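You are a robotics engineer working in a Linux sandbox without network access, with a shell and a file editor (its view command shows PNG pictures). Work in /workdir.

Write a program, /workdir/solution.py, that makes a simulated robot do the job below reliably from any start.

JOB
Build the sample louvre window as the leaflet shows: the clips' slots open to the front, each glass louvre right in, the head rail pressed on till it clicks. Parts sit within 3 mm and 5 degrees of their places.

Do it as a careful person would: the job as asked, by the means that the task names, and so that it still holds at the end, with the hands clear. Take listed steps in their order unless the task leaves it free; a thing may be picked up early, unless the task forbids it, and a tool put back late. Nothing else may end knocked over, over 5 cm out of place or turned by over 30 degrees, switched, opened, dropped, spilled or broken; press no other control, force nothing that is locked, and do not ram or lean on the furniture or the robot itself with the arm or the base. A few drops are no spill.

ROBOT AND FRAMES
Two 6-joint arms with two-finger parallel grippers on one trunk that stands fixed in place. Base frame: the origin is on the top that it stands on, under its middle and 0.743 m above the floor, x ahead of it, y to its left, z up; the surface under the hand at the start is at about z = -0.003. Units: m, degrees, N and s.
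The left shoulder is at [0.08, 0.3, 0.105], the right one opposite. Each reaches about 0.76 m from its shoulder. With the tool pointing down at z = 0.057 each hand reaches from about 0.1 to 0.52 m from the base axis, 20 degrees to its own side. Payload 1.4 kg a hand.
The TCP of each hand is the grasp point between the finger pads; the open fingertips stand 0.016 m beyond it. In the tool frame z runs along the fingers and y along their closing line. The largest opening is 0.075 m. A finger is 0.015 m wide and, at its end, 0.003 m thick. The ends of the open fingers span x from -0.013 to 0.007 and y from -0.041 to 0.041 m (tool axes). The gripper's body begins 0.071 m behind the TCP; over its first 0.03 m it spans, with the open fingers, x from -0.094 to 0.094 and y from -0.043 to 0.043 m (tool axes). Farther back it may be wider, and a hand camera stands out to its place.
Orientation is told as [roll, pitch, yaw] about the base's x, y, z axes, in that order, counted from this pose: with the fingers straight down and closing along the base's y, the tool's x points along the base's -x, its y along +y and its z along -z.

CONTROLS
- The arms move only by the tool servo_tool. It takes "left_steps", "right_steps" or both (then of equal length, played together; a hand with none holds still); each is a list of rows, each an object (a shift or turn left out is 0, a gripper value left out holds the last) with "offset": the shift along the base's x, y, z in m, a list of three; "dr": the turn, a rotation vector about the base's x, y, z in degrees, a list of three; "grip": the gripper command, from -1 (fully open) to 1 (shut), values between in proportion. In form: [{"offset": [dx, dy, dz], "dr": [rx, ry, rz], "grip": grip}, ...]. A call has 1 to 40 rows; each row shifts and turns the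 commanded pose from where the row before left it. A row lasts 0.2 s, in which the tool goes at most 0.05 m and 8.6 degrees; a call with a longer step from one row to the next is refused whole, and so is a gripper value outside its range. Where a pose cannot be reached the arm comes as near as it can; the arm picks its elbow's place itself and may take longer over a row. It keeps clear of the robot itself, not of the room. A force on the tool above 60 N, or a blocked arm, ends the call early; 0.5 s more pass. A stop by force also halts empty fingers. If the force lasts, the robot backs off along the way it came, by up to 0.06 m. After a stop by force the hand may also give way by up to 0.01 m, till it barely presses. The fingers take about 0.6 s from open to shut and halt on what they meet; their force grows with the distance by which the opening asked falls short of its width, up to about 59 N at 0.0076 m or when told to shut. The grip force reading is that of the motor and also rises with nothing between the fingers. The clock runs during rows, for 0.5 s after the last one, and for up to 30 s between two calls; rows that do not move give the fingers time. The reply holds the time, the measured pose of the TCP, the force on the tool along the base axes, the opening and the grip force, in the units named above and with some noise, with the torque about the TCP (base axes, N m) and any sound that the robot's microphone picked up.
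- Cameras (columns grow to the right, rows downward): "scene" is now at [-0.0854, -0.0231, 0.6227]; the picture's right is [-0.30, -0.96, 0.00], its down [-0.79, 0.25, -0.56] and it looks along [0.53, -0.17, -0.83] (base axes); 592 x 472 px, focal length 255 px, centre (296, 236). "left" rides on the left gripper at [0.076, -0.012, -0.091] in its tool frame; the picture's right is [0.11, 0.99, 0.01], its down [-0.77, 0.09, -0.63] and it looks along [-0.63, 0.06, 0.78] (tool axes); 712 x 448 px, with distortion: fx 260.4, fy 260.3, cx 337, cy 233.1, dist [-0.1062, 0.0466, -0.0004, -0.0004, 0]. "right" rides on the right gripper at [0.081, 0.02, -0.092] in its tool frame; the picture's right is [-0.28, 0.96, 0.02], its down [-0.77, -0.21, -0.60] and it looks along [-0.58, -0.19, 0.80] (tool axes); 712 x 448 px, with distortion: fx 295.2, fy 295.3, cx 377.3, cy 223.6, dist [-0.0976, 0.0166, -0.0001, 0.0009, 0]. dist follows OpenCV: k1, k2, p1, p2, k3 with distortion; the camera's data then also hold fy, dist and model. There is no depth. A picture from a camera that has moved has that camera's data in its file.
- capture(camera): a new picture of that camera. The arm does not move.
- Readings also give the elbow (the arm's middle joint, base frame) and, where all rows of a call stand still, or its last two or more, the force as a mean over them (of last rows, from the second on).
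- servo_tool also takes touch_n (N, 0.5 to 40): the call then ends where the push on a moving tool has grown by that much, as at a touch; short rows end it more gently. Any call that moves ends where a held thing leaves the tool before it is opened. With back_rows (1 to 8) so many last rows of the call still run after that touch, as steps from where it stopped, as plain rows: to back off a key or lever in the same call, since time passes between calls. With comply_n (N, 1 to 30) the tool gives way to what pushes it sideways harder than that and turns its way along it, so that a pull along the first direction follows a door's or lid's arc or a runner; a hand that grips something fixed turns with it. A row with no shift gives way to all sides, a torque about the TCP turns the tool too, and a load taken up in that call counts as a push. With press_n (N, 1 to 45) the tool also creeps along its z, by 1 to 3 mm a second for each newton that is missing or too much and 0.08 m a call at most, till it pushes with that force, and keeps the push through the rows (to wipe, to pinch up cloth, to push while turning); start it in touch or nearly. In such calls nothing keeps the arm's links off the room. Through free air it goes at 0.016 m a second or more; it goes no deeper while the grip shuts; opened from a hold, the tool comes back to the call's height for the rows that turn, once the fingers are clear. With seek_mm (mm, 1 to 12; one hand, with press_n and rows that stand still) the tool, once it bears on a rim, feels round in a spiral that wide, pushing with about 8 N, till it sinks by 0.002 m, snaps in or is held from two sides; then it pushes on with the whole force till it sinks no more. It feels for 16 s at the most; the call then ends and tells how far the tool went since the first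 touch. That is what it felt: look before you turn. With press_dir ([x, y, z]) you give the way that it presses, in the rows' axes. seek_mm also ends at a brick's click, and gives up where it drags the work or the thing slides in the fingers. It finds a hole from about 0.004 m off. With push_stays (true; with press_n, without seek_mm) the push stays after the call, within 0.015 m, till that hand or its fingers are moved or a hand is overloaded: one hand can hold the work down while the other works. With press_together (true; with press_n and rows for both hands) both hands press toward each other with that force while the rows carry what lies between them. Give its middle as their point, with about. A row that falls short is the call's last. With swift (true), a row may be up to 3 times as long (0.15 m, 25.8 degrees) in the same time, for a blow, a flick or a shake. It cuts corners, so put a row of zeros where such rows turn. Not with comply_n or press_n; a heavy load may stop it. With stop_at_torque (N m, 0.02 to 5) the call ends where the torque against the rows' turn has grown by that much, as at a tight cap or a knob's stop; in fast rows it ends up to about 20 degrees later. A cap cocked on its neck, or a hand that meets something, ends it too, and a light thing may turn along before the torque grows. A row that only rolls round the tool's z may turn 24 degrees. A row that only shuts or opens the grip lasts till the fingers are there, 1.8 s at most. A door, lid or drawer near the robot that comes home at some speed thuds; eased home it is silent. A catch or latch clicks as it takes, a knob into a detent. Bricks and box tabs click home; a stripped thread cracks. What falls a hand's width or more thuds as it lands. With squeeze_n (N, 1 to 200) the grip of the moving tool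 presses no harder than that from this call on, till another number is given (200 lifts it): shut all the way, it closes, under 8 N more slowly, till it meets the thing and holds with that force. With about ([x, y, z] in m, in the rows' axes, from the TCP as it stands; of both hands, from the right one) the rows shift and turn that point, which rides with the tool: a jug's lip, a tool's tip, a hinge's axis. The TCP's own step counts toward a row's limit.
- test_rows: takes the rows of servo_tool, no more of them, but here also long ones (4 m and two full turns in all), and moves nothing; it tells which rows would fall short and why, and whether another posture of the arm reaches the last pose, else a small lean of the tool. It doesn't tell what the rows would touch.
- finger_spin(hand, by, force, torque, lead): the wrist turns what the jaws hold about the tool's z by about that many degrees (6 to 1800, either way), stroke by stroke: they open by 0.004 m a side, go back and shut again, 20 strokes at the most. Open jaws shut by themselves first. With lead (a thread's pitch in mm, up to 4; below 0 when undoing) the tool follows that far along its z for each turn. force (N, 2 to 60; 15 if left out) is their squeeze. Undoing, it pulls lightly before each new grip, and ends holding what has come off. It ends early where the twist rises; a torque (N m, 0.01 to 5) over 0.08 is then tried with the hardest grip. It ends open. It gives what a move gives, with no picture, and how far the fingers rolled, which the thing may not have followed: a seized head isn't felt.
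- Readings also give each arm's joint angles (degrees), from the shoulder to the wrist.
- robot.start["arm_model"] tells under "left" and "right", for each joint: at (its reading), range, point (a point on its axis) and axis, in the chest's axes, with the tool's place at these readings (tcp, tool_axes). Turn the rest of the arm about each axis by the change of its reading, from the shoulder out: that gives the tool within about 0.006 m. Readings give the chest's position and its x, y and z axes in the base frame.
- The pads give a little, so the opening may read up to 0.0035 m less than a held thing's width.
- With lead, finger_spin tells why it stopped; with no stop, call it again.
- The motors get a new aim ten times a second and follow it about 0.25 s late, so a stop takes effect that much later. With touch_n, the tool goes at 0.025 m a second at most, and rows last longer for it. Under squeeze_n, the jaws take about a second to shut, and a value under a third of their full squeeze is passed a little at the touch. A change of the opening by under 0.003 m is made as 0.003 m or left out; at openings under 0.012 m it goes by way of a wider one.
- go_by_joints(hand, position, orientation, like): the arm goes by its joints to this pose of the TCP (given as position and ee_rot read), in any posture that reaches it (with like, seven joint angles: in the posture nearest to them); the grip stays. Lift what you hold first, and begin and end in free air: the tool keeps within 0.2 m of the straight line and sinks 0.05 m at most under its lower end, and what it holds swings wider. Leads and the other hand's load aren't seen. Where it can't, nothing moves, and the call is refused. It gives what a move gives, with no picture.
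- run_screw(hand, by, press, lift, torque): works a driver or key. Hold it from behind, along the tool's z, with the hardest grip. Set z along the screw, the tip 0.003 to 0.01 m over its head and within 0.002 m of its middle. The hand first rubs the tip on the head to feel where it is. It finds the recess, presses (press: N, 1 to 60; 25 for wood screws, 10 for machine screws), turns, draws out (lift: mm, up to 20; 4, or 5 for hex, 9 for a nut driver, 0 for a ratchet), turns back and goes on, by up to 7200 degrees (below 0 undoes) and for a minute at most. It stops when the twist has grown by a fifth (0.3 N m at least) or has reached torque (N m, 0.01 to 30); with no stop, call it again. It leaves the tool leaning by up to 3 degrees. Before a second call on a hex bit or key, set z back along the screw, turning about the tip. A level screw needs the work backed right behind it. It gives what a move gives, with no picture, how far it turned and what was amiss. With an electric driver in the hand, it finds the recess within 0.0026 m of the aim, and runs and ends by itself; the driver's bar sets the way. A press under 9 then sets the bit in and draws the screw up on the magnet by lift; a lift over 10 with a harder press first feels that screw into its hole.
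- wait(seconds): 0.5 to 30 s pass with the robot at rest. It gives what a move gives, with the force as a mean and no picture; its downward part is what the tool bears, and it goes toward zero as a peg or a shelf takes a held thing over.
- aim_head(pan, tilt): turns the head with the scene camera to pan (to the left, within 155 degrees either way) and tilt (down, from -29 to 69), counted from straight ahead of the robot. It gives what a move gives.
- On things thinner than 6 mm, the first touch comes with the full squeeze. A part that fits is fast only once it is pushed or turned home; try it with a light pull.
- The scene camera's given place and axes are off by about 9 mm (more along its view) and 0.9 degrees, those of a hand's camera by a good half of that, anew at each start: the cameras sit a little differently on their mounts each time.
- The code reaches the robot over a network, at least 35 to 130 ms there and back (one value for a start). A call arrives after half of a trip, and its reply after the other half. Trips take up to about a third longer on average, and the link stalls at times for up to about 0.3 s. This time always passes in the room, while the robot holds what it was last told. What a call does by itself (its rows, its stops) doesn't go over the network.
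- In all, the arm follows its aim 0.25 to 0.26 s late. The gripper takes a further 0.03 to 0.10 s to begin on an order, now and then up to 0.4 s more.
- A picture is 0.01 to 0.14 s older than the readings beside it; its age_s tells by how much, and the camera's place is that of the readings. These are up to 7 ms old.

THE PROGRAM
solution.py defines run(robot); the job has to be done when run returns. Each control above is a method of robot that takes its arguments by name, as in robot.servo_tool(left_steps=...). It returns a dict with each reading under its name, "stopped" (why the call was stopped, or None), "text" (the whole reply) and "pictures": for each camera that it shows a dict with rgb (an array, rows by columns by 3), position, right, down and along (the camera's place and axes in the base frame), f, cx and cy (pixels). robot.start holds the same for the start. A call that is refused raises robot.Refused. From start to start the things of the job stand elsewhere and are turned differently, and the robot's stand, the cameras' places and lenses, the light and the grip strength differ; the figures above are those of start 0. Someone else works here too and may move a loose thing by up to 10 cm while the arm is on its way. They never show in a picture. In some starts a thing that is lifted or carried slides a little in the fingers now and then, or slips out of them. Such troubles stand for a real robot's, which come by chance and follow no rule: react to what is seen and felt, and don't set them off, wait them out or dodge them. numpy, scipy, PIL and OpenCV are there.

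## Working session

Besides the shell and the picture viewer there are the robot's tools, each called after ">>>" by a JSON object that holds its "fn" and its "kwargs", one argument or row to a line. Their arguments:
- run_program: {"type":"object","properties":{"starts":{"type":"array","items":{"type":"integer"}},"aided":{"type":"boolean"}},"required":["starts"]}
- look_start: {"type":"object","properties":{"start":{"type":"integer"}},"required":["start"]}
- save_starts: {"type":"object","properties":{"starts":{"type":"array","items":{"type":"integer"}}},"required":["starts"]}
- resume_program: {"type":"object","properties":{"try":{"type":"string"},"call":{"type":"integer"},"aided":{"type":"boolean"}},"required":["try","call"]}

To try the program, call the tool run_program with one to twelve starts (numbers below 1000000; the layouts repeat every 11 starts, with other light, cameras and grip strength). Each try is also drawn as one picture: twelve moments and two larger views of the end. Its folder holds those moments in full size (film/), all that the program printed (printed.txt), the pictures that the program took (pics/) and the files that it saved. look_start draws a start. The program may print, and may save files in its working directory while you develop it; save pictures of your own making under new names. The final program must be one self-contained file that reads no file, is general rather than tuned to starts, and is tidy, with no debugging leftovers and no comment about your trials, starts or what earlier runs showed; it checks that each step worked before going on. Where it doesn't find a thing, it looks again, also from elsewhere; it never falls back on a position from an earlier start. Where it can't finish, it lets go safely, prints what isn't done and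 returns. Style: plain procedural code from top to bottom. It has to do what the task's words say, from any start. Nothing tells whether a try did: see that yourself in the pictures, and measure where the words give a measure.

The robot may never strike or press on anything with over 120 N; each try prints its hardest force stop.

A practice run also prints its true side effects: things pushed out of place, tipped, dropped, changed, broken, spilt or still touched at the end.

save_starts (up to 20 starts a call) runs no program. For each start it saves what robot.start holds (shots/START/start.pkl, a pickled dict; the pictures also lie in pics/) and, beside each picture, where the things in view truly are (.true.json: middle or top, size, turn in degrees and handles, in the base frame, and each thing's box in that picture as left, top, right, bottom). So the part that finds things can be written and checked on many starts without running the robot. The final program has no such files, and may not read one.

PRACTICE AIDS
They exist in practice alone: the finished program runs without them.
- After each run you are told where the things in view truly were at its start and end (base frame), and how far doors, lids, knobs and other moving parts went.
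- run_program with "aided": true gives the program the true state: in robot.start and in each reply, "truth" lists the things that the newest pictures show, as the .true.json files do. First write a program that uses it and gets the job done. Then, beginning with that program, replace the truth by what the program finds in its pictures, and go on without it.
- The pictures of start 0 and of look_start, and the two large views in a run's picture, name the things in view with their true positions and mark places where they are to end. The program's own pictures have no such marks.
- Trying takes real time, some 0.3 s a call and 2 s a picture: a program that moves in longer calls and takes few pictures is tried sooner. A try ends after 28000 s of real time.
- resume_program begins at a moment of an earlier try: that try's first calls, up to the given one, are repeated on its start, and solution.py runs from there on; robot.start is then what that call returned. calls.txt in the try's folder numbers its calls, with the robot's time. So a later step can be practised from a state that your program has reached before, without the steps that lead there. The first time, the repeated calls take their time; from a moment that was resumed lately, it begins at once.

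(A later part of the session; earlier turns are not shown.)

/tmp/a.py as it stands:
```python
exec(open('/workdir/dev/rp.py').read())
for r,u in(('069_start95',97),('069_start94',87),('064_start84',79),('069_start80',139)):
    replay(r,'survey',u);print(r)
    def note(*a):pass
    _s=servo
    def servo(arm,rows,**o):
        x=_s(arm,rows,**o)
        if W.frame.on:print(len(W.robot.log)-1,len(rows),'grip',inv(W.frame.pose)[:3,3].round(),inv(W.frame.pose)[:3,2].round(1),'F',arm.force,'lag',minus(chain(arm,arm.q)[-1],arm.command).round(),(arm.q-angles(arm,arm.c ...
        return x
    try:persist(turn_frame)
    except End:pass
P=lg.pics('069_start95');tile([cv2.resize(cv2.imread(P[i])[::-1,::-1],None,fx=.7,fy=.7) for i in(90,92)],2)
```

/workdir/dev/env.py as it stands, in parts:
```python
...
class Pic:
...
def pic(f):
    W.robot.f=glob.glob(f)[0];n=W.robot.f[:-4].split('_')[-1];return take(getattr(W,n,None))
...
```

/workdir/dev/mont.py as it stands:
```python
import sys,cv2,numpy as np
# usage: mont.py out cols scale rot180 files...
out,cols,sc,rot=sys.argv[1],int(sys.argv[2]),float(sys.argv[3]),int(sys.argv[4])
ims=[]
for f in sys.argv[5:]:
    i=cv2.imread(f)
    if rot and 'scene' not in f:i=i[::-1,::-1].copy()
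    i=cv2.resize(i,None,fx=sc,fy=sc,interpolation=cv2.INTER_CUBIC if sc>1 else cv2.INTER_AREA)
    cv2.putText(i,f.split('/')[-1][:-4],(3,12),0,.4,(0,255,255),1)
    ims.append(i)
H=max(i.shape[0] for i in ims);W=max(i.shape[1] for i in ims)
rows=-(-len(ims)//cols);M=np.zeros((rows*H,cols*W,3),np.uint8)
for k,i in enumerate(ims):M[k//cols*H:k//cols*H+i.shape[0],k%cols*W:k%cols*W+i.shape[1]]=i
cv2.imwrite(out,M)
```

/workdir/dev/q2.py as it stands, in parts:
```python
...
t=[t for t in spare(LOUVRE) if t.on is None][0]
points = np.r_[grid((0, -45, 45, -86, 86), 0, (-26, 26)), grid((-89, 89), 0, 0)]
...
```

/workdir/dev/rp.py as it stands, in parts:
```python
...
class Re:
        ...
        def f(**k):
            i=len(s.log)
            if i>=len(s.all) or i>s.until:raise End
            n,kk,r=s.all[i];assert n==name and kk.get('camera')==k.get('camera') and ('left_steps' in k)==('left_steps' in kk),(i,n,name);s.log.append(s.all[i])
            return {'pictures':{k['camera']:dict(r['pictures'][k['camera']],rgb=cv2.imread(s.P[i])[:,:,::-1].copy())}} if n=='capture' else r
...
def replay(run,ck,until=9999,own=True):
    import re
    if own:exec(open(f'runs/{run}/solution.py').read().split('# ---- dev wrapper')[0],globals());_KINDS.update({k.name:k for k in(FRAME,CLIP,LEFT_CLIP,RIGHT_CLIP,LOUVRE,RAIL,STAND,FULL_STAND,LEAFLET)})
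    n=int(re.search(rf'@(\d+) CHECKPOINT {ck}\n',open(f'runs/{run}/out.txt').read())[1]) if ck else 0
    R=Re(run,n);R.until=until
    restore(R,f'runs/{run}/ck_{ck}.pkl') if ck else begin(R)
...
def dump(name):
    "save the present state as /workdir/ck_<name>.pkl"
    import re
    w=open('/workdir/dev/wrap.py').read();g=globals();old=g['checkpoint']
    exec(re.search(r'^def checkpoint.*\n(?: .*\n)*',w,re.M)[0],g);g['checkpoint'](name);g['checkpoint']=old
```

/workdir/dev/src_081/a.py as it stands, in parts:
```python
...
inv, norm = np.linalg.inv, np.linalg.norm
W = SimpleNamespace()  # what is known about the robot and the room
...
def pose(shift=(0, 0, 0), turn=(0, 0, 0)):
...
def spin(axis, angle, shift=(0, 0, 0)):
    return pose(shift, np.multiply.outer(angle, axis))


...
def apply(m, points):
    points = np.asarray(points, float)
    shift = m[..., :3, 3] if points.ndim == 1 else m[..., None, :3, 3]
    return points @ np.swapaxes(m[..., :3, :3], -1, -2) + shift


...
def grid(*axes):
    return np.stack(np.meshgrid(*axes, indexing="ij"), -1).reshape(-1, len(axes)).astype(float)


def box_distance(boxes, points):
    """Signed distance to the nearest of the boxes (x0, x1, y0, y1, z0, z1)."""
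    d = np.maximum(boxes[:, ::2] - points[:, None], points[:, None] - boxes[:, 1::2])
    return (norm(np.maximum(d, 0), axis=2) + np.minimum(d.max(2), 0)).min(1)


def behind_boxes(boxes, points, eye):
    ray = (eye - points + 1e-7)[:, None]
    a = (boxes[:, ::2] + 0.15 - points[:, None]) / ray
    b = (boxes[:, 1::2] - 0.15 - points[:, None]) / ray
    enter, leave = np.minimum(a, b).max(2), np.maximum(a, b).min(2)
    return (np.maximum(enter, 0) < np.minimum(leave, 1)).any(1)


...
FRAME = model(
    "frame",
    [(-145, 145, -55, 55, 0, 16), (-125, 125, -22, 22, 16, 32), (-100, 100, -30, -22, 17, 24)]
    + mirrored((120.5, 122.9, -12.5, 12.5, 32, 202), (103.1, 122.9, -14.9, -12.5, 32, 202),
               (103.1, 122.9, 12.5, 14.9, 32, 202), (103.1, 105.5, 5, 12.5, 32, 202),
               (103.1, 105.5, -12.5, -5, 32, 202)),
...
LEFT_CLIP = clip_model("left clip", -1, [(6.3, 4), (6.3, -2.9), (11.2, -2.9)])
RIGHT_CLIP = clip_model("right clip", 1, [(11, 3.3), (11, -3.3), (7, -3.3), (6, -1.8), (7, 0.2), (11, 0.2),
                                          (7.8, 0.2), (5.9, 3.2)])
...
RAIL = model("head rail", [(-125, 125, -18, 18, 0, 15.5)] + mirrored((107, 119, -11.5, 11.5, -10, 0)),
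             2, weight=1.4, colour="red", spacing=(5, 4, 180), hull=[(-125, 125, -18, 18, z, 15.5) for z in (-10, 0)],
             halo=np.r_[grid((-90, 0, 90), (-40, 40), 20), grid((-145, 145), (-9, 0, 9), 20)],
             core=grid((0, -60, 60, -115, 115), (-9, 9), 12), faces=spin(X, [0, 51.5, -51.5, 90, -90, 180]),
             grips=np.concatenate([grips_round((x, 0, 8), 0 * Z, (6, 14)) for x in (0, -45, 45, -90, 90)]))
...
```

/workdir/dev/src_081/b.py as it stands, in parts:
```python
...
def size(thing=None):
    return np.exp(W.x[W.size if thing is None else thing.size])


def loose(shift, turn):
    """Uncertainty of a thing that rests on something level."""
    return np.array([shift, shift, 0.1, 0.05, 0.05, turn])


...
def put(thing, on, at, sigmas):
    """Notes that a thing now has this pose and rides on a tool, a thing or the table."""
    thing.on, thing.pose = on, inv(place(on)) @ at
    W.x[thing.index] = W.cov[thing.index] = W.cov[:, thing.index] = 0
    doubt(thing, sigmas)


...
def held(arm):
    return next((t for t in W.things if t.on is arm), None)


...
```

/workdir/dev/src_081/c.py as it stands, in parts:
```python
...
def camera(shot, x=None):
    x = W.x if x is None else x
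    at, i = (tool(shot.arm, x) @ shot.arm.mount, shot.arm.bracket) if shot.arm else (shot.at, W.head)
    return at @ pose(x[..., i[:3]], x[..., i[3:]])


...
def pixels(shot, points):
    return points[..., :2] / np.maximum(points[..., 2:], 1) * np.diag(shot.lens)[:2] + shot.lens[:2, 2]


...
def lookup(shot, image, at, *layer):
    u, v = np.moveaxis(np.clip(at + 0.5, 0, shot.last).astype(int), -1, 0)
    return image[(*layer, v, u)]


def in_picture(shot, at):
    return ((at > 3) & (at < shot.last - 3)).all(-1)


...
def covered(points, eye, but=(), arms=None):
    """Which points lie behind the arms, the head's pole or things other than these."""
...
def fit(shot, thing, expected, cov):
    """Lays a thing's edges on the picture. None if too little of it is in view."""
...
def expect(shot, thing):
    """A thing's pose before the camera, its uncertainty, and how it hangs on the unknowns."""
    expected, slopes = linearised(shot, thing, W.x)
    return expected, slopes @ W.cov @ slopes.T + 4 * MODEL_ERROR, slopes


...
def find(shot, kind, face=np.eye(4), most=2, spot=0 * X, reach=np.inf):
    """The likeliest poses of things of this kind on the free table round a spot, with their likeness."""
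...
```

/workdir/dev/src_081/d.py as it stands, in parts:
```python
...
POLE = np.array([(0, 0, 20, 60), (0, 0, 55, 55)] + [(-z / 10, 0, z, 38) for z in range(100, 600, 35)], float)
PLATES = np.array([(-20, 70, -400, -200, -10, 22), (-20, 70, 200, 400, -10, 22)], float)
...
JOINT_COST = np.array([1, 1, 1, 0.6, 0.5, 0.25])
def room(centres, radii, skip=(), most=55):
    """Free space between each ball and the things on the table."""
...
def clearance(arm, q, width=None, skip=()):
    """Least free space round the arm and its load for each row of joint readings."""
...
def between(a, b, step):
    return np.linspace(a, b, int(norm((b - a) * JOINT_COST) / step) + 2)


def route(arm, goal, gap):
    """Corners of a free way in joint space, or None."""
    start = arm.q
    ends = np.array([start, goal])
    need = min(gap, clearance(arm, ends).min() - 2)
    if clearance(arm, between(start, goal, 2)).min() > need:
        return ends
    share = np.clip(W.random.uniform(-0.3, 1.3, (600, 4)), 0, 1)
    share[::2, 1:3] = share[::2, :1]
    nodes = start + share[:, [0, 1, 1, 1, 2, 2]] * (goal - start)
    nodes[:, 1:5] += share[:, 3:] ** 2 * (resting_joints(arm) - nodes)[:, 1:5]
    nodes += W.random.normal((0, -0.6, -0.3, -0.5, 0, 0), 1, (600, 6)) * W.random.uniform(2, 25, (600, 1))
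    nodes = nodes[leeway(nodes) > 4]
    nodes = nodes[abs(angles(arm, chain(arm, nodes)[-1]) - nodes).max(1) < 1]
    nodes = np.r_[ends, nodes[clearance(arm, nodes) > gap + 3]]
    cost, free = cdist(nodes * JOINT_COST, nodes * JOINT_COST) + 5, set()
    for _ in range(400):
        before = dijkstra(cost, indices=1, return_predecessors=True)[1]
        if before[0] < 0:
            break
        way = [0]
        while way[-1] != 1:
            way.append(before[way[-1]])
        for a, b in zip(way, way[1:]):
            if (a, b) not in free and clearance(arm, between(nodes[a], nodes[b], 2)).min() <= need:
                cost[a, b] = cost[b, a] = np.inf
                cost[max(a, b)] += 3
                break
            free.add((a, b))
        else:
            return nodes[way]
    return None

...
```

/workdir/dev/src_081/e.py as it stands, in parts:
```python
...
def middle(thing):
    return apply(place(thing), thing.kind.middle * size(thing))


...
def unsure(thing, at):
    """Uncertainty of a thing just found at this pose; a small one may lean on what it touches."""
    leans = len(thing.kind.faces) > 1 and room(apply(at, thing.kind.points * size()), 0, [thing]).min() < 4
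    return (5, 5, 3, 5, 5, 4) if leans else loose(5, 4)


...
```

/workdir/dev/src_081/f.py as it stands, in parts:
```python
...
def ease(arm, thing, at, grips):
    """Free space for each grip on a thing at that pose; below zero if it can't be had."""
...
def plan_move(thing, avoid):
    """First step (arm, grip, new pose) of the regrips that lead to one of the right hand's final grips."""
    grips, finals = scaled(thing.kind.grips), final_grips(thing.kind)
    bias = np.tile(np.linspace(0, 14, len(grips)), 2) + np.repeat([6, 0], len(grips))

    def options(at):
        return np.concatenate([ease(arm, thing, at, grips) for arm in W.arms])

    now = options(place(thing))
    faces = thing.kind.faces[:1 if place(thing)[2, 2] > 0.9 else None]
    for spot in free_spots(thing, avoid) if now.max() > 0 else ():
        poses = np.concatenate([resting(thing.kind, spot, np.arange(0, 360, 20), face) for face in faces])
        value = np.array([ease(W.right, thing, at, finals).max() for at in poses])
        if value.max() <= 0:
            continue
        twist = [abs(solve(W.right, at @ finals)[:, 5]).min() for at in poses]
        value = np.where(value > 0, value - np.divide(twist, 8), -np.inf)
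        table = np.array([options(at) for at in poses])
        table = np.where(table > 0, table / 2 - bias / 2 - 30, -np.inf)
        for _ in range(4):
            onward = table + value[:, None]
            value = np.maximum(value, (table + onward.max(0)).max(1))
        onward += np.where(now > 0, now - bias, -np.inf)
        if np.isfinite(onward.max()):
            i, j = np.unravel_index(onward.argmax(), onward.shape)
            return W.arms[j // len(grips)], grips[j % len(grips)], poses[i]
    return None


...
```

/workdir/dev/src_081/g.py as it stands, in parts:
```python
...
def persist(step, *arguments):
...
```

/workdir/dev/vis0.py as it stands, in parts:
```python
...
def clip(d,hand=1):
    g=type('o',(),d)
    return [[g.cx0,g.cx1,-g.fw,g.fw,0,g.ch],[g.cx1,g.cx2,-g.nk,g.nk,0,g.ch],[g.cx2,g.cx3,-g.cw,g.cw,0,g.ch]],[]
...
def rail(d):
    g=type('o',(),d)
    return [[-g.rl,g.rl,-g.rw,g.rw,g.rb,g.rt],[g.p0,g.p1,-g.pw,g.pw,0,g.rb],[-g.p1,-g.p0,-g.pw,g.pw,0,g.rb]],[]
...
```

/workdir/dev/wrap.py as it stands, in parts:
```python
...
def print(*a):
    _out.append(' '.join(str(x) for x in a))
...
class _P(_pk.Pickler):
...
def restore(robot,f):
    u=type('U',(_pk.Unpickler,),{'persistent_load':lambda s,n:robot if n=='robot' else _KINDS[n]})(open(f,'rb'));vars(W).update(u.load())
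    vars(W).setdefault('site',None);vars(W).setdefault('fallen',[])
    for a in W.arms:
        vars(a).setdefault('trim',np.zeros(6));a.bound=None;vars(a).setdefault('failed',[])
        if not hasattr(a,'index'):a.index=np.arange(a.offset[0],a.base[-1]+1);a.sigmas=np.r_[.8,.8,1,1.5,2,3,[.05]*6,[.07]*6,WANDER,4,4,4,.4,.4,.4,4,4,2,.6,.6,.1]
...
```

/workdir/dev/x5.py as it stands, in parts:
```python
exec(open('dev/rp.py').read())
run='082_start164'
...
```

View /workdir/dev/a.png

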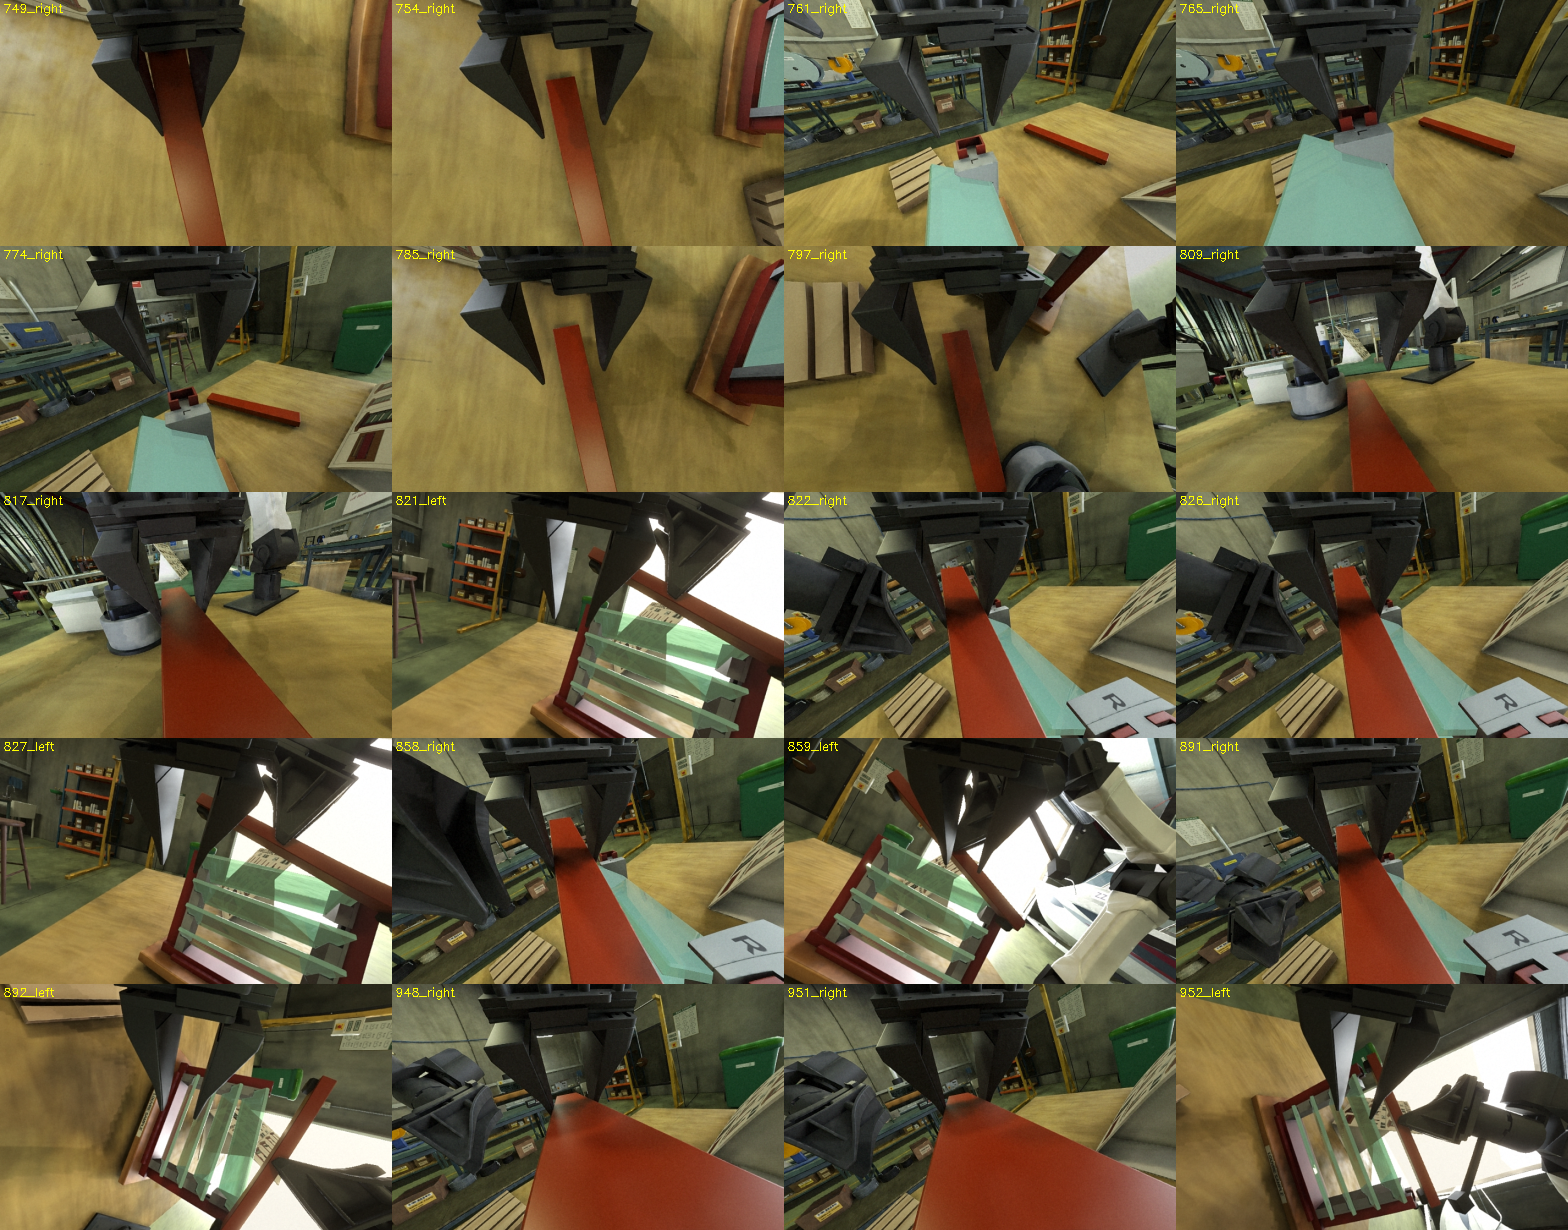

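```bash
cd /workdir/runs/082_start164/pics && rm /workdir/dev/a.png; python ../../../dev/mont.py /workdir/dev/a.png 3 0.7 1 701_left.png 708_right.png 714_right.png 720_left.png 725_scene.png 729_left.png; cd /workdir; sed -n '/CHECKPOINT G3/,/@663/p' runs/082_start164/out.txt | grep '^   #'
```

```text
   #639 r head ra92 m0.78 n184 s2
   #647 r head ra92 m0.83 n204 s6
   #649 r frame80 m0.74 n64 s2
   #649 r head ra92 m0.76 n258 s2
   #652 r head ra92 m0.82 n176 s4
   #658 r head ra92 m0.91 n152 s3
   #663 r head ra92 m0.90 n153 s86
```

View /workdir/dev/a.png

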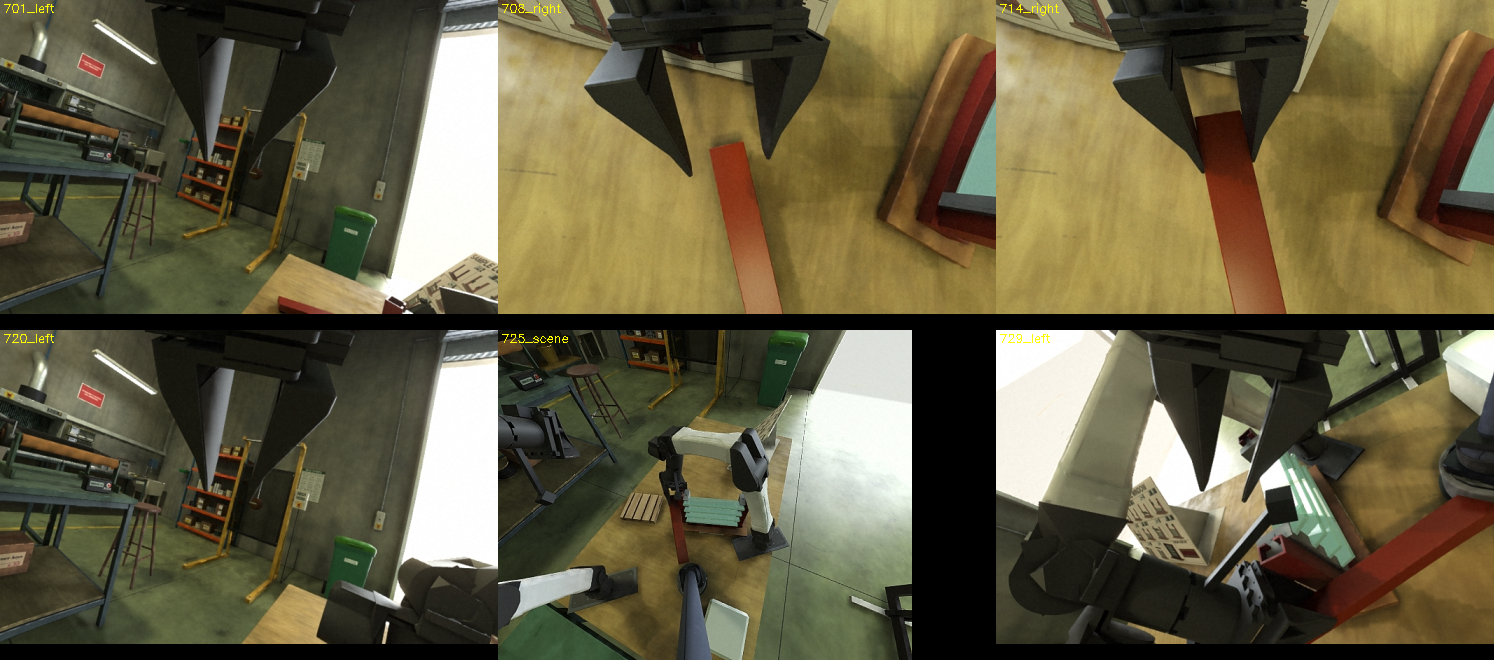

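```bash
cd /workdir && mkdir -p dev/rail && cat > dev/x6.py <<'E'
exec(open('dev/rp.py').read())
import builtins,os
for run in sys.argv[1:]:
    replay(run,'survey')
    _route=route;note=print=lambda *a:0
    def route(arm,goal,gap):
        w=_route(arm,goal,gap);e=clearance(arm,np.array([arm.q,goal]))
        if e.min()<7:
            c=np.concatenate([clearance(arm,between(a,b,2)) for a,b in zip(w,w[1:])]) if w is not None else np.array([])
            builtins.print(run,len(W.robot.log),arm.name[0],sys._getframe(4).f_code.co_name,held(arm) and held(arm).kind.name,e.round(),len(c),c[:12:2].round(),c[6:-6].min().round() if len(c)>12 else '',c[-11::2].round(),flush=True)
        return w
    def trace(shot,t,f,su):
        if t is W.rail:
            i=len(W.robot.log)-1;W.dev=(W.robot.P[i],f.pose,f.match,su)
            with open(f'dev/rail/{run}_{i}.pkl','wb') as g:_P(g).dump(vars(W))
    try:
        persist(turn_frame)
        for level in range(4):
            for kind in (LEFT_CLIP,RIGHT_CLIP):persist(fit_clip,kind,level)
            persist(fit_louvre,level)
        persist(fit_rail);persist(press_rail_home)
        builtins.print(run,'done',flush=True)
    except BaseException as e:builtins.print(run,'ended',repr(e),len(W.robot.log),flush=True)
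E
R=$(ls runs | grep '^08[02]_'); export OMP_NUM_THREADS=1 OPENBLAS_NUM_THREADS=1; echo "$R" | xargs -P2 -n1 python dev/x6.py > dev/x6.txt 2>&1; sort dev/x6.txt | cut -c1-200
```

```text
Still running in the background as job /tmp/bash_jobs.1000/0463828e6e97 (pid 21226).
```

```bash
cd /workdir && wc -l dev/x6.txt; sort dev/x6.txt | cut -c1-170 | head -70; ls dev/rail | wc -l
```

```text
24 dev/x6.txt
<function run at 0x7efcb71beac0> done
<function run at 0x7f0fda956ac0> 344 r set_down right clip [ 5. 40.] 31 [ 5.  9. 12. 16. 19. 23.] 16.0 [27. 26. 29. 36. 38. 40.]
<function run at 0x7f0fda956ac0> done
<function run at 0x7f4c614a6ac0> done
<function run at 0x7f4cfe72aac0> done
<function run at 0x7f60f9b2aac0> done
<function run at 0x7f693d0a6ac0> 169 l rest None [ 3. 55.] 28 [ 3. 11. 27. 50. 55. 55.] 50.0 [55. 55. 55. 55. 55. 55.]
<function run at 0x7f693d0a6ac0> done
<function run at 0x7f6dcf3eeac0> done
<function run at 0x7f736e656ac0> done
<function run at 0x7f7d81dd2ac0> 659 r set_down head rail [ 21. -45.] 38 [21. 35. 43. 39. 35. 32.] -35.0 [-32. -19. -20.  -8. -23. -45.]
<function run at 0x7f7d81dd2ac0> 660 r set_down head rail [ -4. -44.] 5 [ -4. -21. -44.]  [ -4. -21. -44.]
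<function run at 0x7f7d81dd2ac0> 667 r rest head rail [-10.  55.] 39 [-10.   2.  16.  24.  27.  20.] -3.0 [-3. -1. -0. 15. 34. 55.]
<function run at 0x7f7d81dd2ac0> 668 r rest head rail [-19.  55.] 34 [-19.  -1.   8. -16. -18. -14.] -18.0 [-3. -3.  0. 13. 35. 55.]
<function run at 0x7f7d81dd2ac0> 677 r set_down head rail [-9.  8.] 25 [-9. -1. -3. -5. -6. -7.] -7.0 [-5. -3. -1.  2.  5.  8.]
<function run at 0x7f7d81dd2ac0> done
<function run at 0x7f88f9596ac0> 519 r approach None [55.  4.] 38 [55. 55. 55. 55. 55. 55.] 8.0 [14.  9.  8.  4.  4.  4.]
<function run at 0x7f88f9596ac0> done
<function run at 0x7fa4a4deeac0> done
<function run at 0x7fb467f56ac0> done
<function run at 0x7fe5a0856ac0> 134 l rest None [ 6. 55.] 57 [ 6. 10. 27. 32. 43. 53.] 32.0 [55. 55. 55. 55. 55. 55.]
<function run at 0x7fe5a0856ac0> done
<function run at 0x7ff1cb826ac0> 65 r set_down right clip [ 4. 36.] 22 [ 4.  8. 20. 28. 24. 16.] 3.0 [10.  4.  7. 17. 31. 36.]
<function run at 0x7ff1cb826ac0> done
223
```

```bash
cd /workdir && grep -n "W.top\|free_spots\|POLE" src/*.py | cut -c1-170; sed -n '/^def survey/,/^def open_side/p' src/e.py | tail -16; cat dev/ed.py; sed -n '/^def final_grips/,/^def /p' src/f.py; sed -n '/^def behind_boxes/,/^def /p' src/a.py
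```

```text
src/c.py:104:    hidden = behind_balls(POLE[:-3, :3], POLE[:-3, 3] - 8, points, eye)
src/d.py:5:POLE = np.array([(0, 0, 20, 60), (0, 0, 55, 55)] + [(-z / 10, 0, z, 38) for z in range(100, 600, 35)], float)
src/d.py:38:    fixed = np.r_[np.column_stack(balls(other, other.q)), POLE]
src/e.py:226:    W.top = cv2.convexHull(np.float32(np.vstack(feet + [grid(0, (-380, 350))])))
src/f.py:137:def free_spots(thing, avoid):
src/f.py:140:    spots = spots[[cv2.pointPolygonTest(W.top, (x, y), True) > 30 for x, y, _ in spots]]
src/f.py:162:    for spot in free_spots(thing, avoid) if now.max() > 0 else ():
src/g.py:268:        places += [pose(np.r_[spot - places[0][:2, 3], 0]) @ places[0] for spot in free_spots(thing, ())]
        study(look(W.left, middle(W.stand), distance, thing=W.stand, whim=300))
    rest(W.left)
    for distance in (380, 380, 340, 300, 300):
        study(look(W.right, middle(W.frame), distance, cone=55, thing=W.frame, whim=3000))
    study(look(W.right, middle(W.rail), 280, thing=W.rail))
    find_clips()
    W.stand.kind, W.unseen = STAND, -50
    for y in STAND_SLOTS:
        new_thing(LOUVRE, W.stand, place(W.stand) @ pose(np.array([0, y, 43]) * size()), (1, 0.7, 0.3, 1, 0.2, 0.3))
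    feet = [apply(place(t), t.kind.corners * size(t) * (0.6 if t is W.rail else 1))[:, :2]
            for t in of_kind(FRAME, STAND, RAIL, LEFT_CLIP, RIGHT_CLIP, LEAFLET)]
    W.top = cv2.convexHull(np.float32(np.vstack(feet + [grid(0, (-380, 350))])))
    rest(W.right)


def open_side(thing):
def sub(f,*prs):
    f='/workdir/'+(f if '/' in f else f'src/{f}.py');s=open(f).read()
    for a,b in zip(prs[::2],prs[1::2]):
        assert a in s,a
        s=s.replace(a,b)
    open(f,'w').write(s)
def fn(f,*codes):
    "replace top-level functions by name (or append)"
    import re
    f=f'/workdir/src/{f}.py';s=open(f).read()
    for c in codes:
        c=c.strip('\n')+'\n';ns=[n for n in re.findall(r'^def (\w+)',c,re.M) if re.search(rf'^def {n}\(',s,re.M)]
        pat=lambda n:rf'^def {n}\(.*\n(?:(?:[ ].*)?\n)*?(?=\n*(?:^\S|\Z))'
        for n in ns[1:]:s=re.sub('\n\n'+pat(n),'',s,count=1,flags=re.M)
        s=re.sub(pat(ns[0]),lambda m:c,s,count=1,flags=re.M) if ns else s+'\n\n'+c
    open(f,'w').write(s)
def final_grips(kind):
    """Across the part's width, with the hand leaning toward the right shoulder once it is in the frame."""
    if kind is RAIL:
        grips = workable([spin(Z, 180, Z * (JAMB_TOP * size() + 35))], spin(Y, [156, 150, 144, 138], Z * 17))
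        return np.r_[grips, spin(Z, 180) @ grips]
    turn, x = (180, 13) if kind is LEFT_CLIP else (0, 4)
    return workable([leaning(kind, lean, 2, 22) for lean in (0, 1)],
                    spin(Z, turn, (x, 0, 12)) @ spin(Y, np.arange(154, 130, -4)))


def off_frame(thing, poses):
def behind_boxes(boxes, points, eye):
    ray = (eye - points + 1e-7)[:, None]
    a = (boxes[:, ::2] + 0.15 - points[:, None]) / ray
    b = (boxes[:, 1::2] - 0.15 - points[:, None]) / ray
    enter, leave = np.minimum(a, b).max(2), np.maximum(a, b).min(2)
    return (np.maximum(enter, 0) < np.minimum(leave, 1)).any(1)


def behind_balls(centres, radii, points, eye):
```

```bash
cd /workdir && python - <<'E'
import sys;sys.path.insert(0,'dev');from ed import *
sub('d','''    start = arm.q
    ends = np.array([start, goal])
    need = min(gap, clearance(arm, ends).min() - 2)
    if clearance(arm, between(start, goal, 2)).min() > need:
        return ends
''','''    start = arm.q
    ends = np.array([start, goal])
    at_ends = clearance(arm, ends) - 2

    def passable(a, b):
        # A way may be as narrow as its ends, but only right by them may it touch anything.
        q = between(a, b, 2)
        need = (at_ends + cdist(q * JOINT_COST, ends * JOINT_COST) / 2).min(1)
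        return (clearance(arm, q) > np.minimum(need, np.clip(at_ends.min(), 4, gap))).all()

    if at_ends[1] < -7:
        return None
    if passable(start, goal):
        return ends
''','''and clearance(arm, between(nodes[a], nodes[b], 2)).min() <= need:''','''and not passable(nodes[a], nodes[b]):''')
fn('f','''
def table_room(points, thing, avoid, border):
    """Free space for a thing round these points, also to those poses of the frame; none by the table's border."""
    gaps = [room(points, 0, [thing], thing.kind.radius + 50), box_distance(PLATES, points),
            norm(points[:, :2], axis=1) - POLE[0, 3]]
    gaps += [box_distance(FRAME.hull * size(), apply(inv(at), points)) - 25 for at in avoid]
    return np.min(gaps, 0) * [cv2.pointPolygonTest(W.top, (x, y), True) > border for x, y, _ in points]


def roomy(thing, poses, avoid=()):
    """Those of the poses in which a thing has room on the table from end to end."""
    return poses[[table_room(apply(at, thing.kind.core * size()), thing, avoid, -25).min() > 20 for at in poses]]


def free_spots(thing, avoid):
    """Places on the table with room for a thing's middle, the handiest first."""
    spots = grid(range(120, 640, 20), range(-560, 200, 20), 15)
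    gap, reach = table_room(spots, thing, avoid, 30), norm((spots - W.right.shoulder)[:, :2], axis=1)
    cost, chosen = norm(spots - middle(thing), axis=1) / 12 + ((reach - 380) / 25) ** 2 - gap, []
    for i in np.argsort(cost):
        if gap[i] > 38 and all(norm(spots[i, :2] - c) > 60 for c in chosen):
            chosen.append(spots[i, :2])
    return chosen[:10]
''')
sub('f','''        value = np.array([ease(W.right, thing, at, finals).max() for at in poses])
        if value.max() <= 0:
''','''        poses = roomy(thing, poses, avoid)
        value = np.array([ease(W.right, thing, at, finals).max() for at in poses])
        if not (value > 0).any():
''')
sub('g','''        places += [pose(np.r_[spot - places[0][:2, 3], 0]) @ places[0] for spot in free_spots(thing, ())]
''','''        others = [pose(np.r_[spot - places[0][:2, 3], 0]) @ places[0] for spot in free_spots(thing, ())]
        places += list(roomy(thing, np.array(others)))
''')
E
grep -n "core=" src/a.py | cut -c1-150; grep -h "shift head" runs/07[0-9]_*/out.txt runs/08*/out.txt | cut -c1-100 | awk '{$1="";print}' | head -50; for f in runs/07[0-9]_*/out.txt runs/08*/out.txt; do grep -c "rake head" $f; done | sort | uniq -c; grep -A12 "search head" runs/0[67][0-9]_*/out.txt runs/08*/out.txt | grep found | cut -c6-120 | python -c "
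import sys,re
n=0
for l in sys.stdin:
    v=re.findall(r'\[([^\]]*)\]',l);t=[float(x) for x in v[1].split()];n+=1
    if abs(t[0])+abs(t[1])>8:print(l.strip())
print(n)"
```

```text
142:                 core=grid((-10, 8), (-8, 8), (-10, 15)), spacing=(3, 10, 360),
159:    core=np.r_[grid((-113, 113), 0, (130, 70, 100, 160, 190)), grid((0, -70, 70), (-19, 19), 28)])
170:             core=grid((0, -60, 60, -115, 115), (-9, 9), 12), faces=spin(X, [0, 51.5, -51.5, 90, -90, 180]),
186:                 core=grid((0, -88, 88), slots, (68, 35)),
 shift head rail 92 left [674.11 -60.69 4.94] [120. 0.] 80.0
 shift head rail 92 right [ 706.05 -166.33 15.77] [ 560. -280.] 180.0
 shift head rail 92 left [715.51 -89.59 7.87] [200. 0.] 100.0
 shift head rail 92 left [718.44 -89.44 7.79] [200. 0.] 100.0
 shift head rail 92 right [ 564.25 -193.72 10.78] [120. 20.] -80.00000000000003
 shift head rail 92 right [ 648.1 -124.21 11.59] [ 560. -280.] 180.0
 shift head rail 92 right [ 617.46 -251.9 10.22] [ 580. -300.] 0.0
 shift head rail 92 right [ 617.63 -252.38 10.27] [ 580. -300.] 59.99999999999999
 shift head rail 92 left [704.25 -73.09 8.68] [120. -20.] 80.0
 shift head rail 92 left [ 570.94 -192.79 8.84] [120. 0.] 80.0
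 shift head rail 92 right [ 626.46 -236.63 13.56] [ 580. -260.] 0.0
 shift head rail 92 right [ 646.06 -129.35 11.15] [ 540. -260.] -160.00000000000003
 shift head rail 92 left [675.87 -60.22 5.11] [120. 0.] 80.0
 shift head rail 92 right [ 638.59 -171.22 10.09] [120. 0.] 180.0
 shift head rail 92 right [ 710.55 -162.08 15.86] [ 580. -280.] 180.0
     41 0
     14 1
      1 2
062_start74/out.txt-  @4 found [ 555.62 -218.35   11.16] [12.87 14.16 98.73]Traceback (most recent call last):
  File "<string>", line 5, in <module>
    v=re.findall(r'\[([^\]]*)\]',l);t=[float(x) for x in v[1].split()];n+=1
                                                         ~^^^
IndexError: list index out of range
```

```bash
cd /workdir && cat > dev/plug.py <<'E'
def plug_misfit(shot, rail, m):
    lens, spots = camera(shot), grid((-115, -111, 111, 115), (-6, 0, 6), 15.5)
    def redness(points, boxes):
        at = pixels(shot, apply(m, points))
        hidden = behind_boxes(boxes, points, inv(m)[:3, 3]) | covered(apply(lens, apply(m, points) * size()), lens[:3, 3], [rail])
        return lookup(shot, shot.colours["red"][0], at), in_picture(shot, at) & ~hidden
    (end, a), (inner, b), (plug, c) = redness(spots, RAIL.boxes), redness(spots * (0.75, 1, 1), RAIL.boxes), redness(spots - 21 * Z, RAIL.boxes[:1])
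    return (inner - end)[a & b].sum() / ((a & b).sum() + 2), plug[c].sum() / (c.sum() + 2), (a & b).sum(), c.sum()
E
cat > dev/x7.py <<'E'
exec(open('dev/rp.py').read());exec(open('dev/plug.py').read())
R=[]
for f in sorted(glob.glob('dev/rail/*.pkl')):
    restore(Pic(),f);p,m,match,su=W.dev;shot=pic(p)
    flip=m@spin(X,180,15.5*Z)
    R.append((*plug_misfit(shot,W.rail,m),*plug_misfit(shot,W.rail,flip)[:2],match,0 if W.rail.on is None else 2 if W.rail.on is W.frame else 1))
    if max(R[-1][:2])>.3:print(p[14:],np.array(R[-1]))
R=np.array(R)
for k in range(3):
    r=R[R[:,-1]==k];print(k,len(r),np.percentile(r[:,0],[50,90,100]),np.percentile(r[:,1],[50,90,100]),'flipped',np.percentile(r[:,4:6].max(1),[0,10,25,50]))
E
python dev/x7.py
```

```text
080_start156/pics/573_right.png [ 0.13  0.38 12.    6.    0.    0.08  0.66  1.  ]
080_start156/pics/575_right.png [ 0.6   0.35 12.    6.    0.    0.35  0.68  1.  ]
080_start156/pics/587_right.png [ 0.35  0.   12.    0.    0.    0.43  0.81  1.  ]
082_start162/pics/586_right.png [ 0.32  0.   12.    0.    0.    0.32  0.86  0.  ]
082_start162/pics/590_right.png [0.67 0.   6.   0.   0.   0.   0.9  0.  ]
082_start162/pics/616_right.png [0.37 0.   6.   0.   0.   0.   0.83 1.  ]
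080_start150/pics/594_right.png [0.35 0.   6.   0.   0.   0.   0.83 1.  ]
082_start164/pics/702_right.png [0.61 0.08 6.   2.   0.   0.   0.83 0.  ]
082_start172/pics/575_right.png [0.   0.37 8.   6.   0.   0.02 0.68 1.  ]
082_start172/pics/595_right.png [0.34 0.   6.   0.   0.   0.   0.79 1.  ]
080_start159/pics/591_left.png [ 0.28  0.31 12.    6.    0.    0.24  0.7   1.  ]
080_start159/pics/594_left.png [ 0.02  0.36 12.    6.    0.    0.    0.66  1.  ]
080_start155/pics/629_right.png [ 0.43  0.   12.    0.    0.    0.14  0.9   1.  ]
0 63 [0.   0.18 0.67] [0.   0.   0.21] flipped [0.   0.   0.   0.39]
1 115 [0.   0.22 0.6 ] [0.   0.   0.38] flipped [0. 0. 0. 0.]
2 45 [0.   0.09 0.25] [0. 0. 0.] flipped [0. 0. 0. 0.]
```

```bash
cd /workdir && cat > dev/plug.py <<'E'
def plug_misfit(shot, rail, m):
    lens, spots = camera(shot), grid((-115, -111, 111, 115), (-6, 0, 6), 15.5)
    def sample(points, boxes):
        at = pixels(shot, apply(m, points))
        hidden = behind_boxes(boxes, points, inv(m)[:3, 3]) | covered(apply(lens, apply(m, points) * size()), lens[:3, 3], [rail])
        return lookup(shot, shot.colours["red"][0], at), lookup(shot, shot.tone, at)[:, 0], in_picture(shot, at) & ~hidden
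    (end, e, a), (inner, i, b), (plug, p, c) = sample(spots, RAIL.boxes), sample(spots * (0.75, 1, 1), RAIL.boxes), sample(spots - 21 * Z, RAIL.boxes[:1])
    return ((inner - end) * (e < 0.9 * i))[a & b].sum() / ((a & b).sum() + 2), plug[c].sum() / (c.sum() + 2), (a & b).sum(), c.sum()
E
python dev/x7.py | tail -9; cat > dev/x8.py <<'E'
exec(open('dev/rp.py').read());exec(open('dev/plug.py').read())
for n in (565,567,577,579,582,585,592,594,609,611,614,622,624,672,674,677,689,692):
    restore(Pic(),'runs/082_start162/ck_G3.pkl');shot=pic(f'runs/081_start162/pics/{n}_right.png');t=W.rail
    put(t,None,pose(-1000*Z),loose(4,4));o=[]
    for k,face in enumerate(RAIL.faces):
        c=[]
        for rate,at in find(shot,RAIL,face,3,np.array([600,-230,0]),250):
            if rate<.25:continue
            put(t,None,at,unsure(t,at));f=fit(shot,t,*expect(shot,t)[:2])
            if f and f.count>40 and f.match>.5:c.append((f.match+rate/3+.04*at[2,2],f.match,*plug_misfit(shot,t,f.pose)[:2]))
            put(t,None,pose(-1000*Z),loose(4,4))
        if c:o.append('%s %.2f m%.2f t%.2f p%.2f'%(['up','+51','-51','+90','-90','dn'][k],*max(c)))
    print(n,' | '.join(o))
E
python dev/x8.py
```

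```text
080_start156/pics/573_right.png [ 0.05  0.38 12.    6.    0.    0.08  0.66  1.  ]
080_start156/pics/575_right.png [ 0.29  0.35 12.    6.    0.    0.35  0.68  1.  ]
082_start172/pics/575_right.png [0.   0.37 8.   6.   0.   0.02 0.68 1.  ]
080_start159/pics/591_left.png [ 0.14  0.31 12.    6.    0.    0.24  0.7   1.  ]
080_start159/pics/594_left.png [ 0.    0.36 12.    6.    0.    0.    0.66  1.  ]
0 63 [0.   0.   0.05] [0.   0.   0.21] flipped [0.   0.   0.   0.39]
1 115 [0.   0.01 0.29] [0.   0.   0.38] flipped [0. 0. 0. 0.]
2 45 [0. 0. 0.] [0. 0. 0.] flipped [0. 0. 0. 0.]
565 -51 1.14 m0.88 t0.00 p0.00 | -90 0.75 m0.65 t0.00 p0.00
567 -51 0.87 m0.67 t0.00 p0.00
577 -51 0.82 m0.69 t0.00 p0.00
579 up 1.05 m0.82 t0.79 p0.00 | -51 0.70 m0.52 t0.55 p0.00 | +90 0.67 m0.54 t0.00 p0.68 | dn 0.96 m0.78 t0.00 p0.00
582 +90 1.06 m0.91 t-0.03 p0.00 | dn 1.02 m0.84 t0.00 p0.00
585 up 0.68 m0.52 t0.79 p0.00 | -90 0.66 m0.55 t0.18 p0.00 | dn 0.89 m0.69 t0.00 p0.00
592 up 0.72 m0.55 t0.74 p0.00 | dn 1.01 m0.82 t0.00 p0.00
594 up 0.78 m0.57 t0.81 p0.00 | +90 0.97 m0.81 t-0.10 p0.00 | dn 1.02 m0.81 t0.00 p0.00
609 up 0.67 m0.52 t0.07 p0.00 | dn 0.65 m0.55 t0.00 p0.00
611 up 0.86 m0.69 t0.75 p0.00 | -51 0.74 m0.57 t0.50 p0.00 | dn 0.99 m0.82 t0.00 p0.00
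614 up 0.76 m0.57 t0.23 p0.00 | -90 0.65 m0.55 t0.53 p0.00 | dn 0.95 m0.79 t0.00 p0.00
622 up 0.81 m0.63 t0.83 p0.00 | dn 0.98 m0.77 t0.00 p0.00
624 up 0.88 m0.66 t0.78 p0.00 | -51 0.69 m0.52 t0.55 p0.00 | +90 1.11 m0.95 t0.00 p0.00 | dn 0.96 m0.78 t0.00 p0.00
672 up 0.78 m0.64 t0.00 p0.00 | +51 0.76 m0.63 t0.00 p0.00 | -51 0.66 m0.53 t0.00 p0.00 | dn 1.02 m0.85 t0.00 p0.00
674 up 0.78 m0.58 t0.65 p0.00 | dn 0.95 m0.76 t0.00 p0.00
677 up 0.69 m0.55 t-0.43 p0.00
689 up 0.79 m0.58 t0.00 p0.00 | +51 0.64 m0.52 t0.25 p0.00 | +90 0.74 m0.63 t0.06 p0.00 | -90 0.70 m0.57 t0.00 p0.75 | dn 0.81 m0.68 t0.00 p0.75
692 up 0.82 m0.65 t0.00 p0.00 | dn 0.91 m0.78 t0.00 p0.00
```

```bash
cd /workdir && cat > dev/plug.py <<'E'
def plugs_show(shot, m):
    """From -1 to 1: whether the head rail's grey plugs are where this pose before the camera has them."""
    lens, points = camera(shot), grid((-115, -111, 111, 115), (-6, 0, 6), -5)
    at = pixels(shot, apply(m, points))
    seen = (in_picture(shot, at) & ~behind_boxes(RAIL.boxes[:1], points, inv(m)[:3, 3])
            & ~covered(apply(lens, apply(m, points) * size()), lens[:3, 3], [W.rail]))
    return (2 * lookup(shot, shot.colours["grey"][0], at)[seen] - 1).sum() / (seen.sum() + 4)
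def report(shot,spot,reach):
    t=W.rail;put(t,None,pose(-1000*Z),loose(4,4));o=[]
    for k,face in enumerate(RAIL.faces):
        c=[]
        for rate,at in find(shot,RAIL,face,3,spot,reach):
            if rate<.25:continue
            put(t,None,at,unsure(t,at));f=fit(shot,t,*expect(shot,t)[:2])
            if f and f.count>40 and f.match>.55:c.append((f.match+rate/3+.04*at[2,2],plugs_show(shot,f.pose)))
            put(t,None,pose(-1000*Z),loose(4,4))
        if c:o.append((['up','+51','-51','+90','-90','dn'][k],*max(c)))
    return o
E
cat > dev/x8.py <<'E'
exec(open('dev/rp.py').read());exec(open('dev/plug.py').read())
for s,ns in (162,(565,567,577,579,582,585,592,594,609,611,614,622,624,672,674,677,689,692)),(172,(591,593,596,605,615,617,629)):
  for n in ns:
    restore(Pic(),f'runs/082_start{s}/ck_G3.pkl');shot=pic(f'runs/081_start{s}/pics/{n}_right.png')
    print(s,n,' | '.join('%s %.2f %+.2f'%x for x in report(shot,np.array([600,-230,0]),250)))
E
cat > dev/x7.py <<'E'
exec(open('dev/rp.py').read());exec(open('dev/plug.py').read())
n=0
for f in sorted(glob.glob('dev/rail/*.pkl')):
    restore(Pic(),f);p,m,match,su=W.dev
    if W.rail.on is None:
        o=report(pic(p),middle(W.rail),140);n+=1
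        if o and (len(o)>1 or o[0][0]!='up' or o[0][2]<-.1):print(p[14:],' | '.join('%s %.2f %+.2f'%x for x in o))
print(n)
E
export OMP_NUM_THREADS=1 OPENBLAS_NUM_THREADS=1; python dev/x7.py > dev/x7.txt & python dev/x8.py; wait; cat dev/x7.txt
```

```text
162 565 -51 1.14 +0.00 | -90 0.75 +0.00
162 567 -51 0.87 +0.00
162 577 -51 0.82 +0.00
162 579 up 1.05 +0.00 | dn 0.96 +0.70
162 582 +90 1.06 +0.00 | dn 1.02 +0.72
162 585 dn 0.89 +0.75
162 592 up 0.72 +0.00 | dn 1.01 +0.74
162 594 up 0.78 +0.00 | +90 0.97 +0.00 | dn 1.02 +0.71
162 609 dn 0.65 +0.60
162 611 up 0.86 +0.00 | -51 0.74 +0.00 | dn 0.99 +0.60
162 614 up 0.76 +0.00 | -90 0.65 +0.00 | dn 0.95 +0.75
162 622 up 0.81 +0.00 | dn 0.98 +0.75
162 624 up 0.88 +0.00 | +90 1.11 +0.00 | dn 0.96 +0.67
162 672 up 0.78 +0.00 | +51 0.76 +0.00 | dn 1.02 +0.60
162 674 up 0.78 +0.00 | dn 0.95 +0.64
162 677 
162 689 up 0.79 +0.00 | +90 0.74 +0.00 | -90 0.70 -0.60 | dn 0.81 -0.60
162 692 up 0.82 +0.00 | dn 0.91 +0.39
172 591 -51 0.94 +0.00
172 593 -51 1.16 +0.00
172 596 up 0.82 +0.00 | +51 0.69 +0.00 | -51 0.90 +0.00
172 605 +51 1.01 +0.00 | -51 1.08 +0.00
172 615 +51 1.00 +0.00
172 617 up 0.75 +0.00 | +51 1.15 +0.00 | -90 0.72 -0.75
172 629 up 0.80 +0.00 | +51 1.16 +0.00 | -51 0.78 +0.00
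082_start162/pics/600_right.png up 1.12 +0.00 | dn 0.73 -0.75
080_start151/pics/579_right.png up 0.99 +0.00 | -90 0.64 +0.00
080_start151/pics/594_right.png up 1.07 +0.00 | +90 0.69 -0.64 | -90 0.73 +0.00
080_start151/pics/607_right.png up 0.95 +0.00 | +51 0.72 +0.00
082_start164/pics/702_right.png up 0.99 +0.00 | -90 0.69 +0.00
082_start164/pics/740_right.png dn 0.72 -0.60
082_start164/pics/780_right.png up 1.16 +0.00 | -51 0.90 +0.00
080_start159/pics/587_left.png up 1.04 +0.00 | dn 0.63 -0.67
080_start152/pics/632_left.png up 0.84 -0.43
63
```

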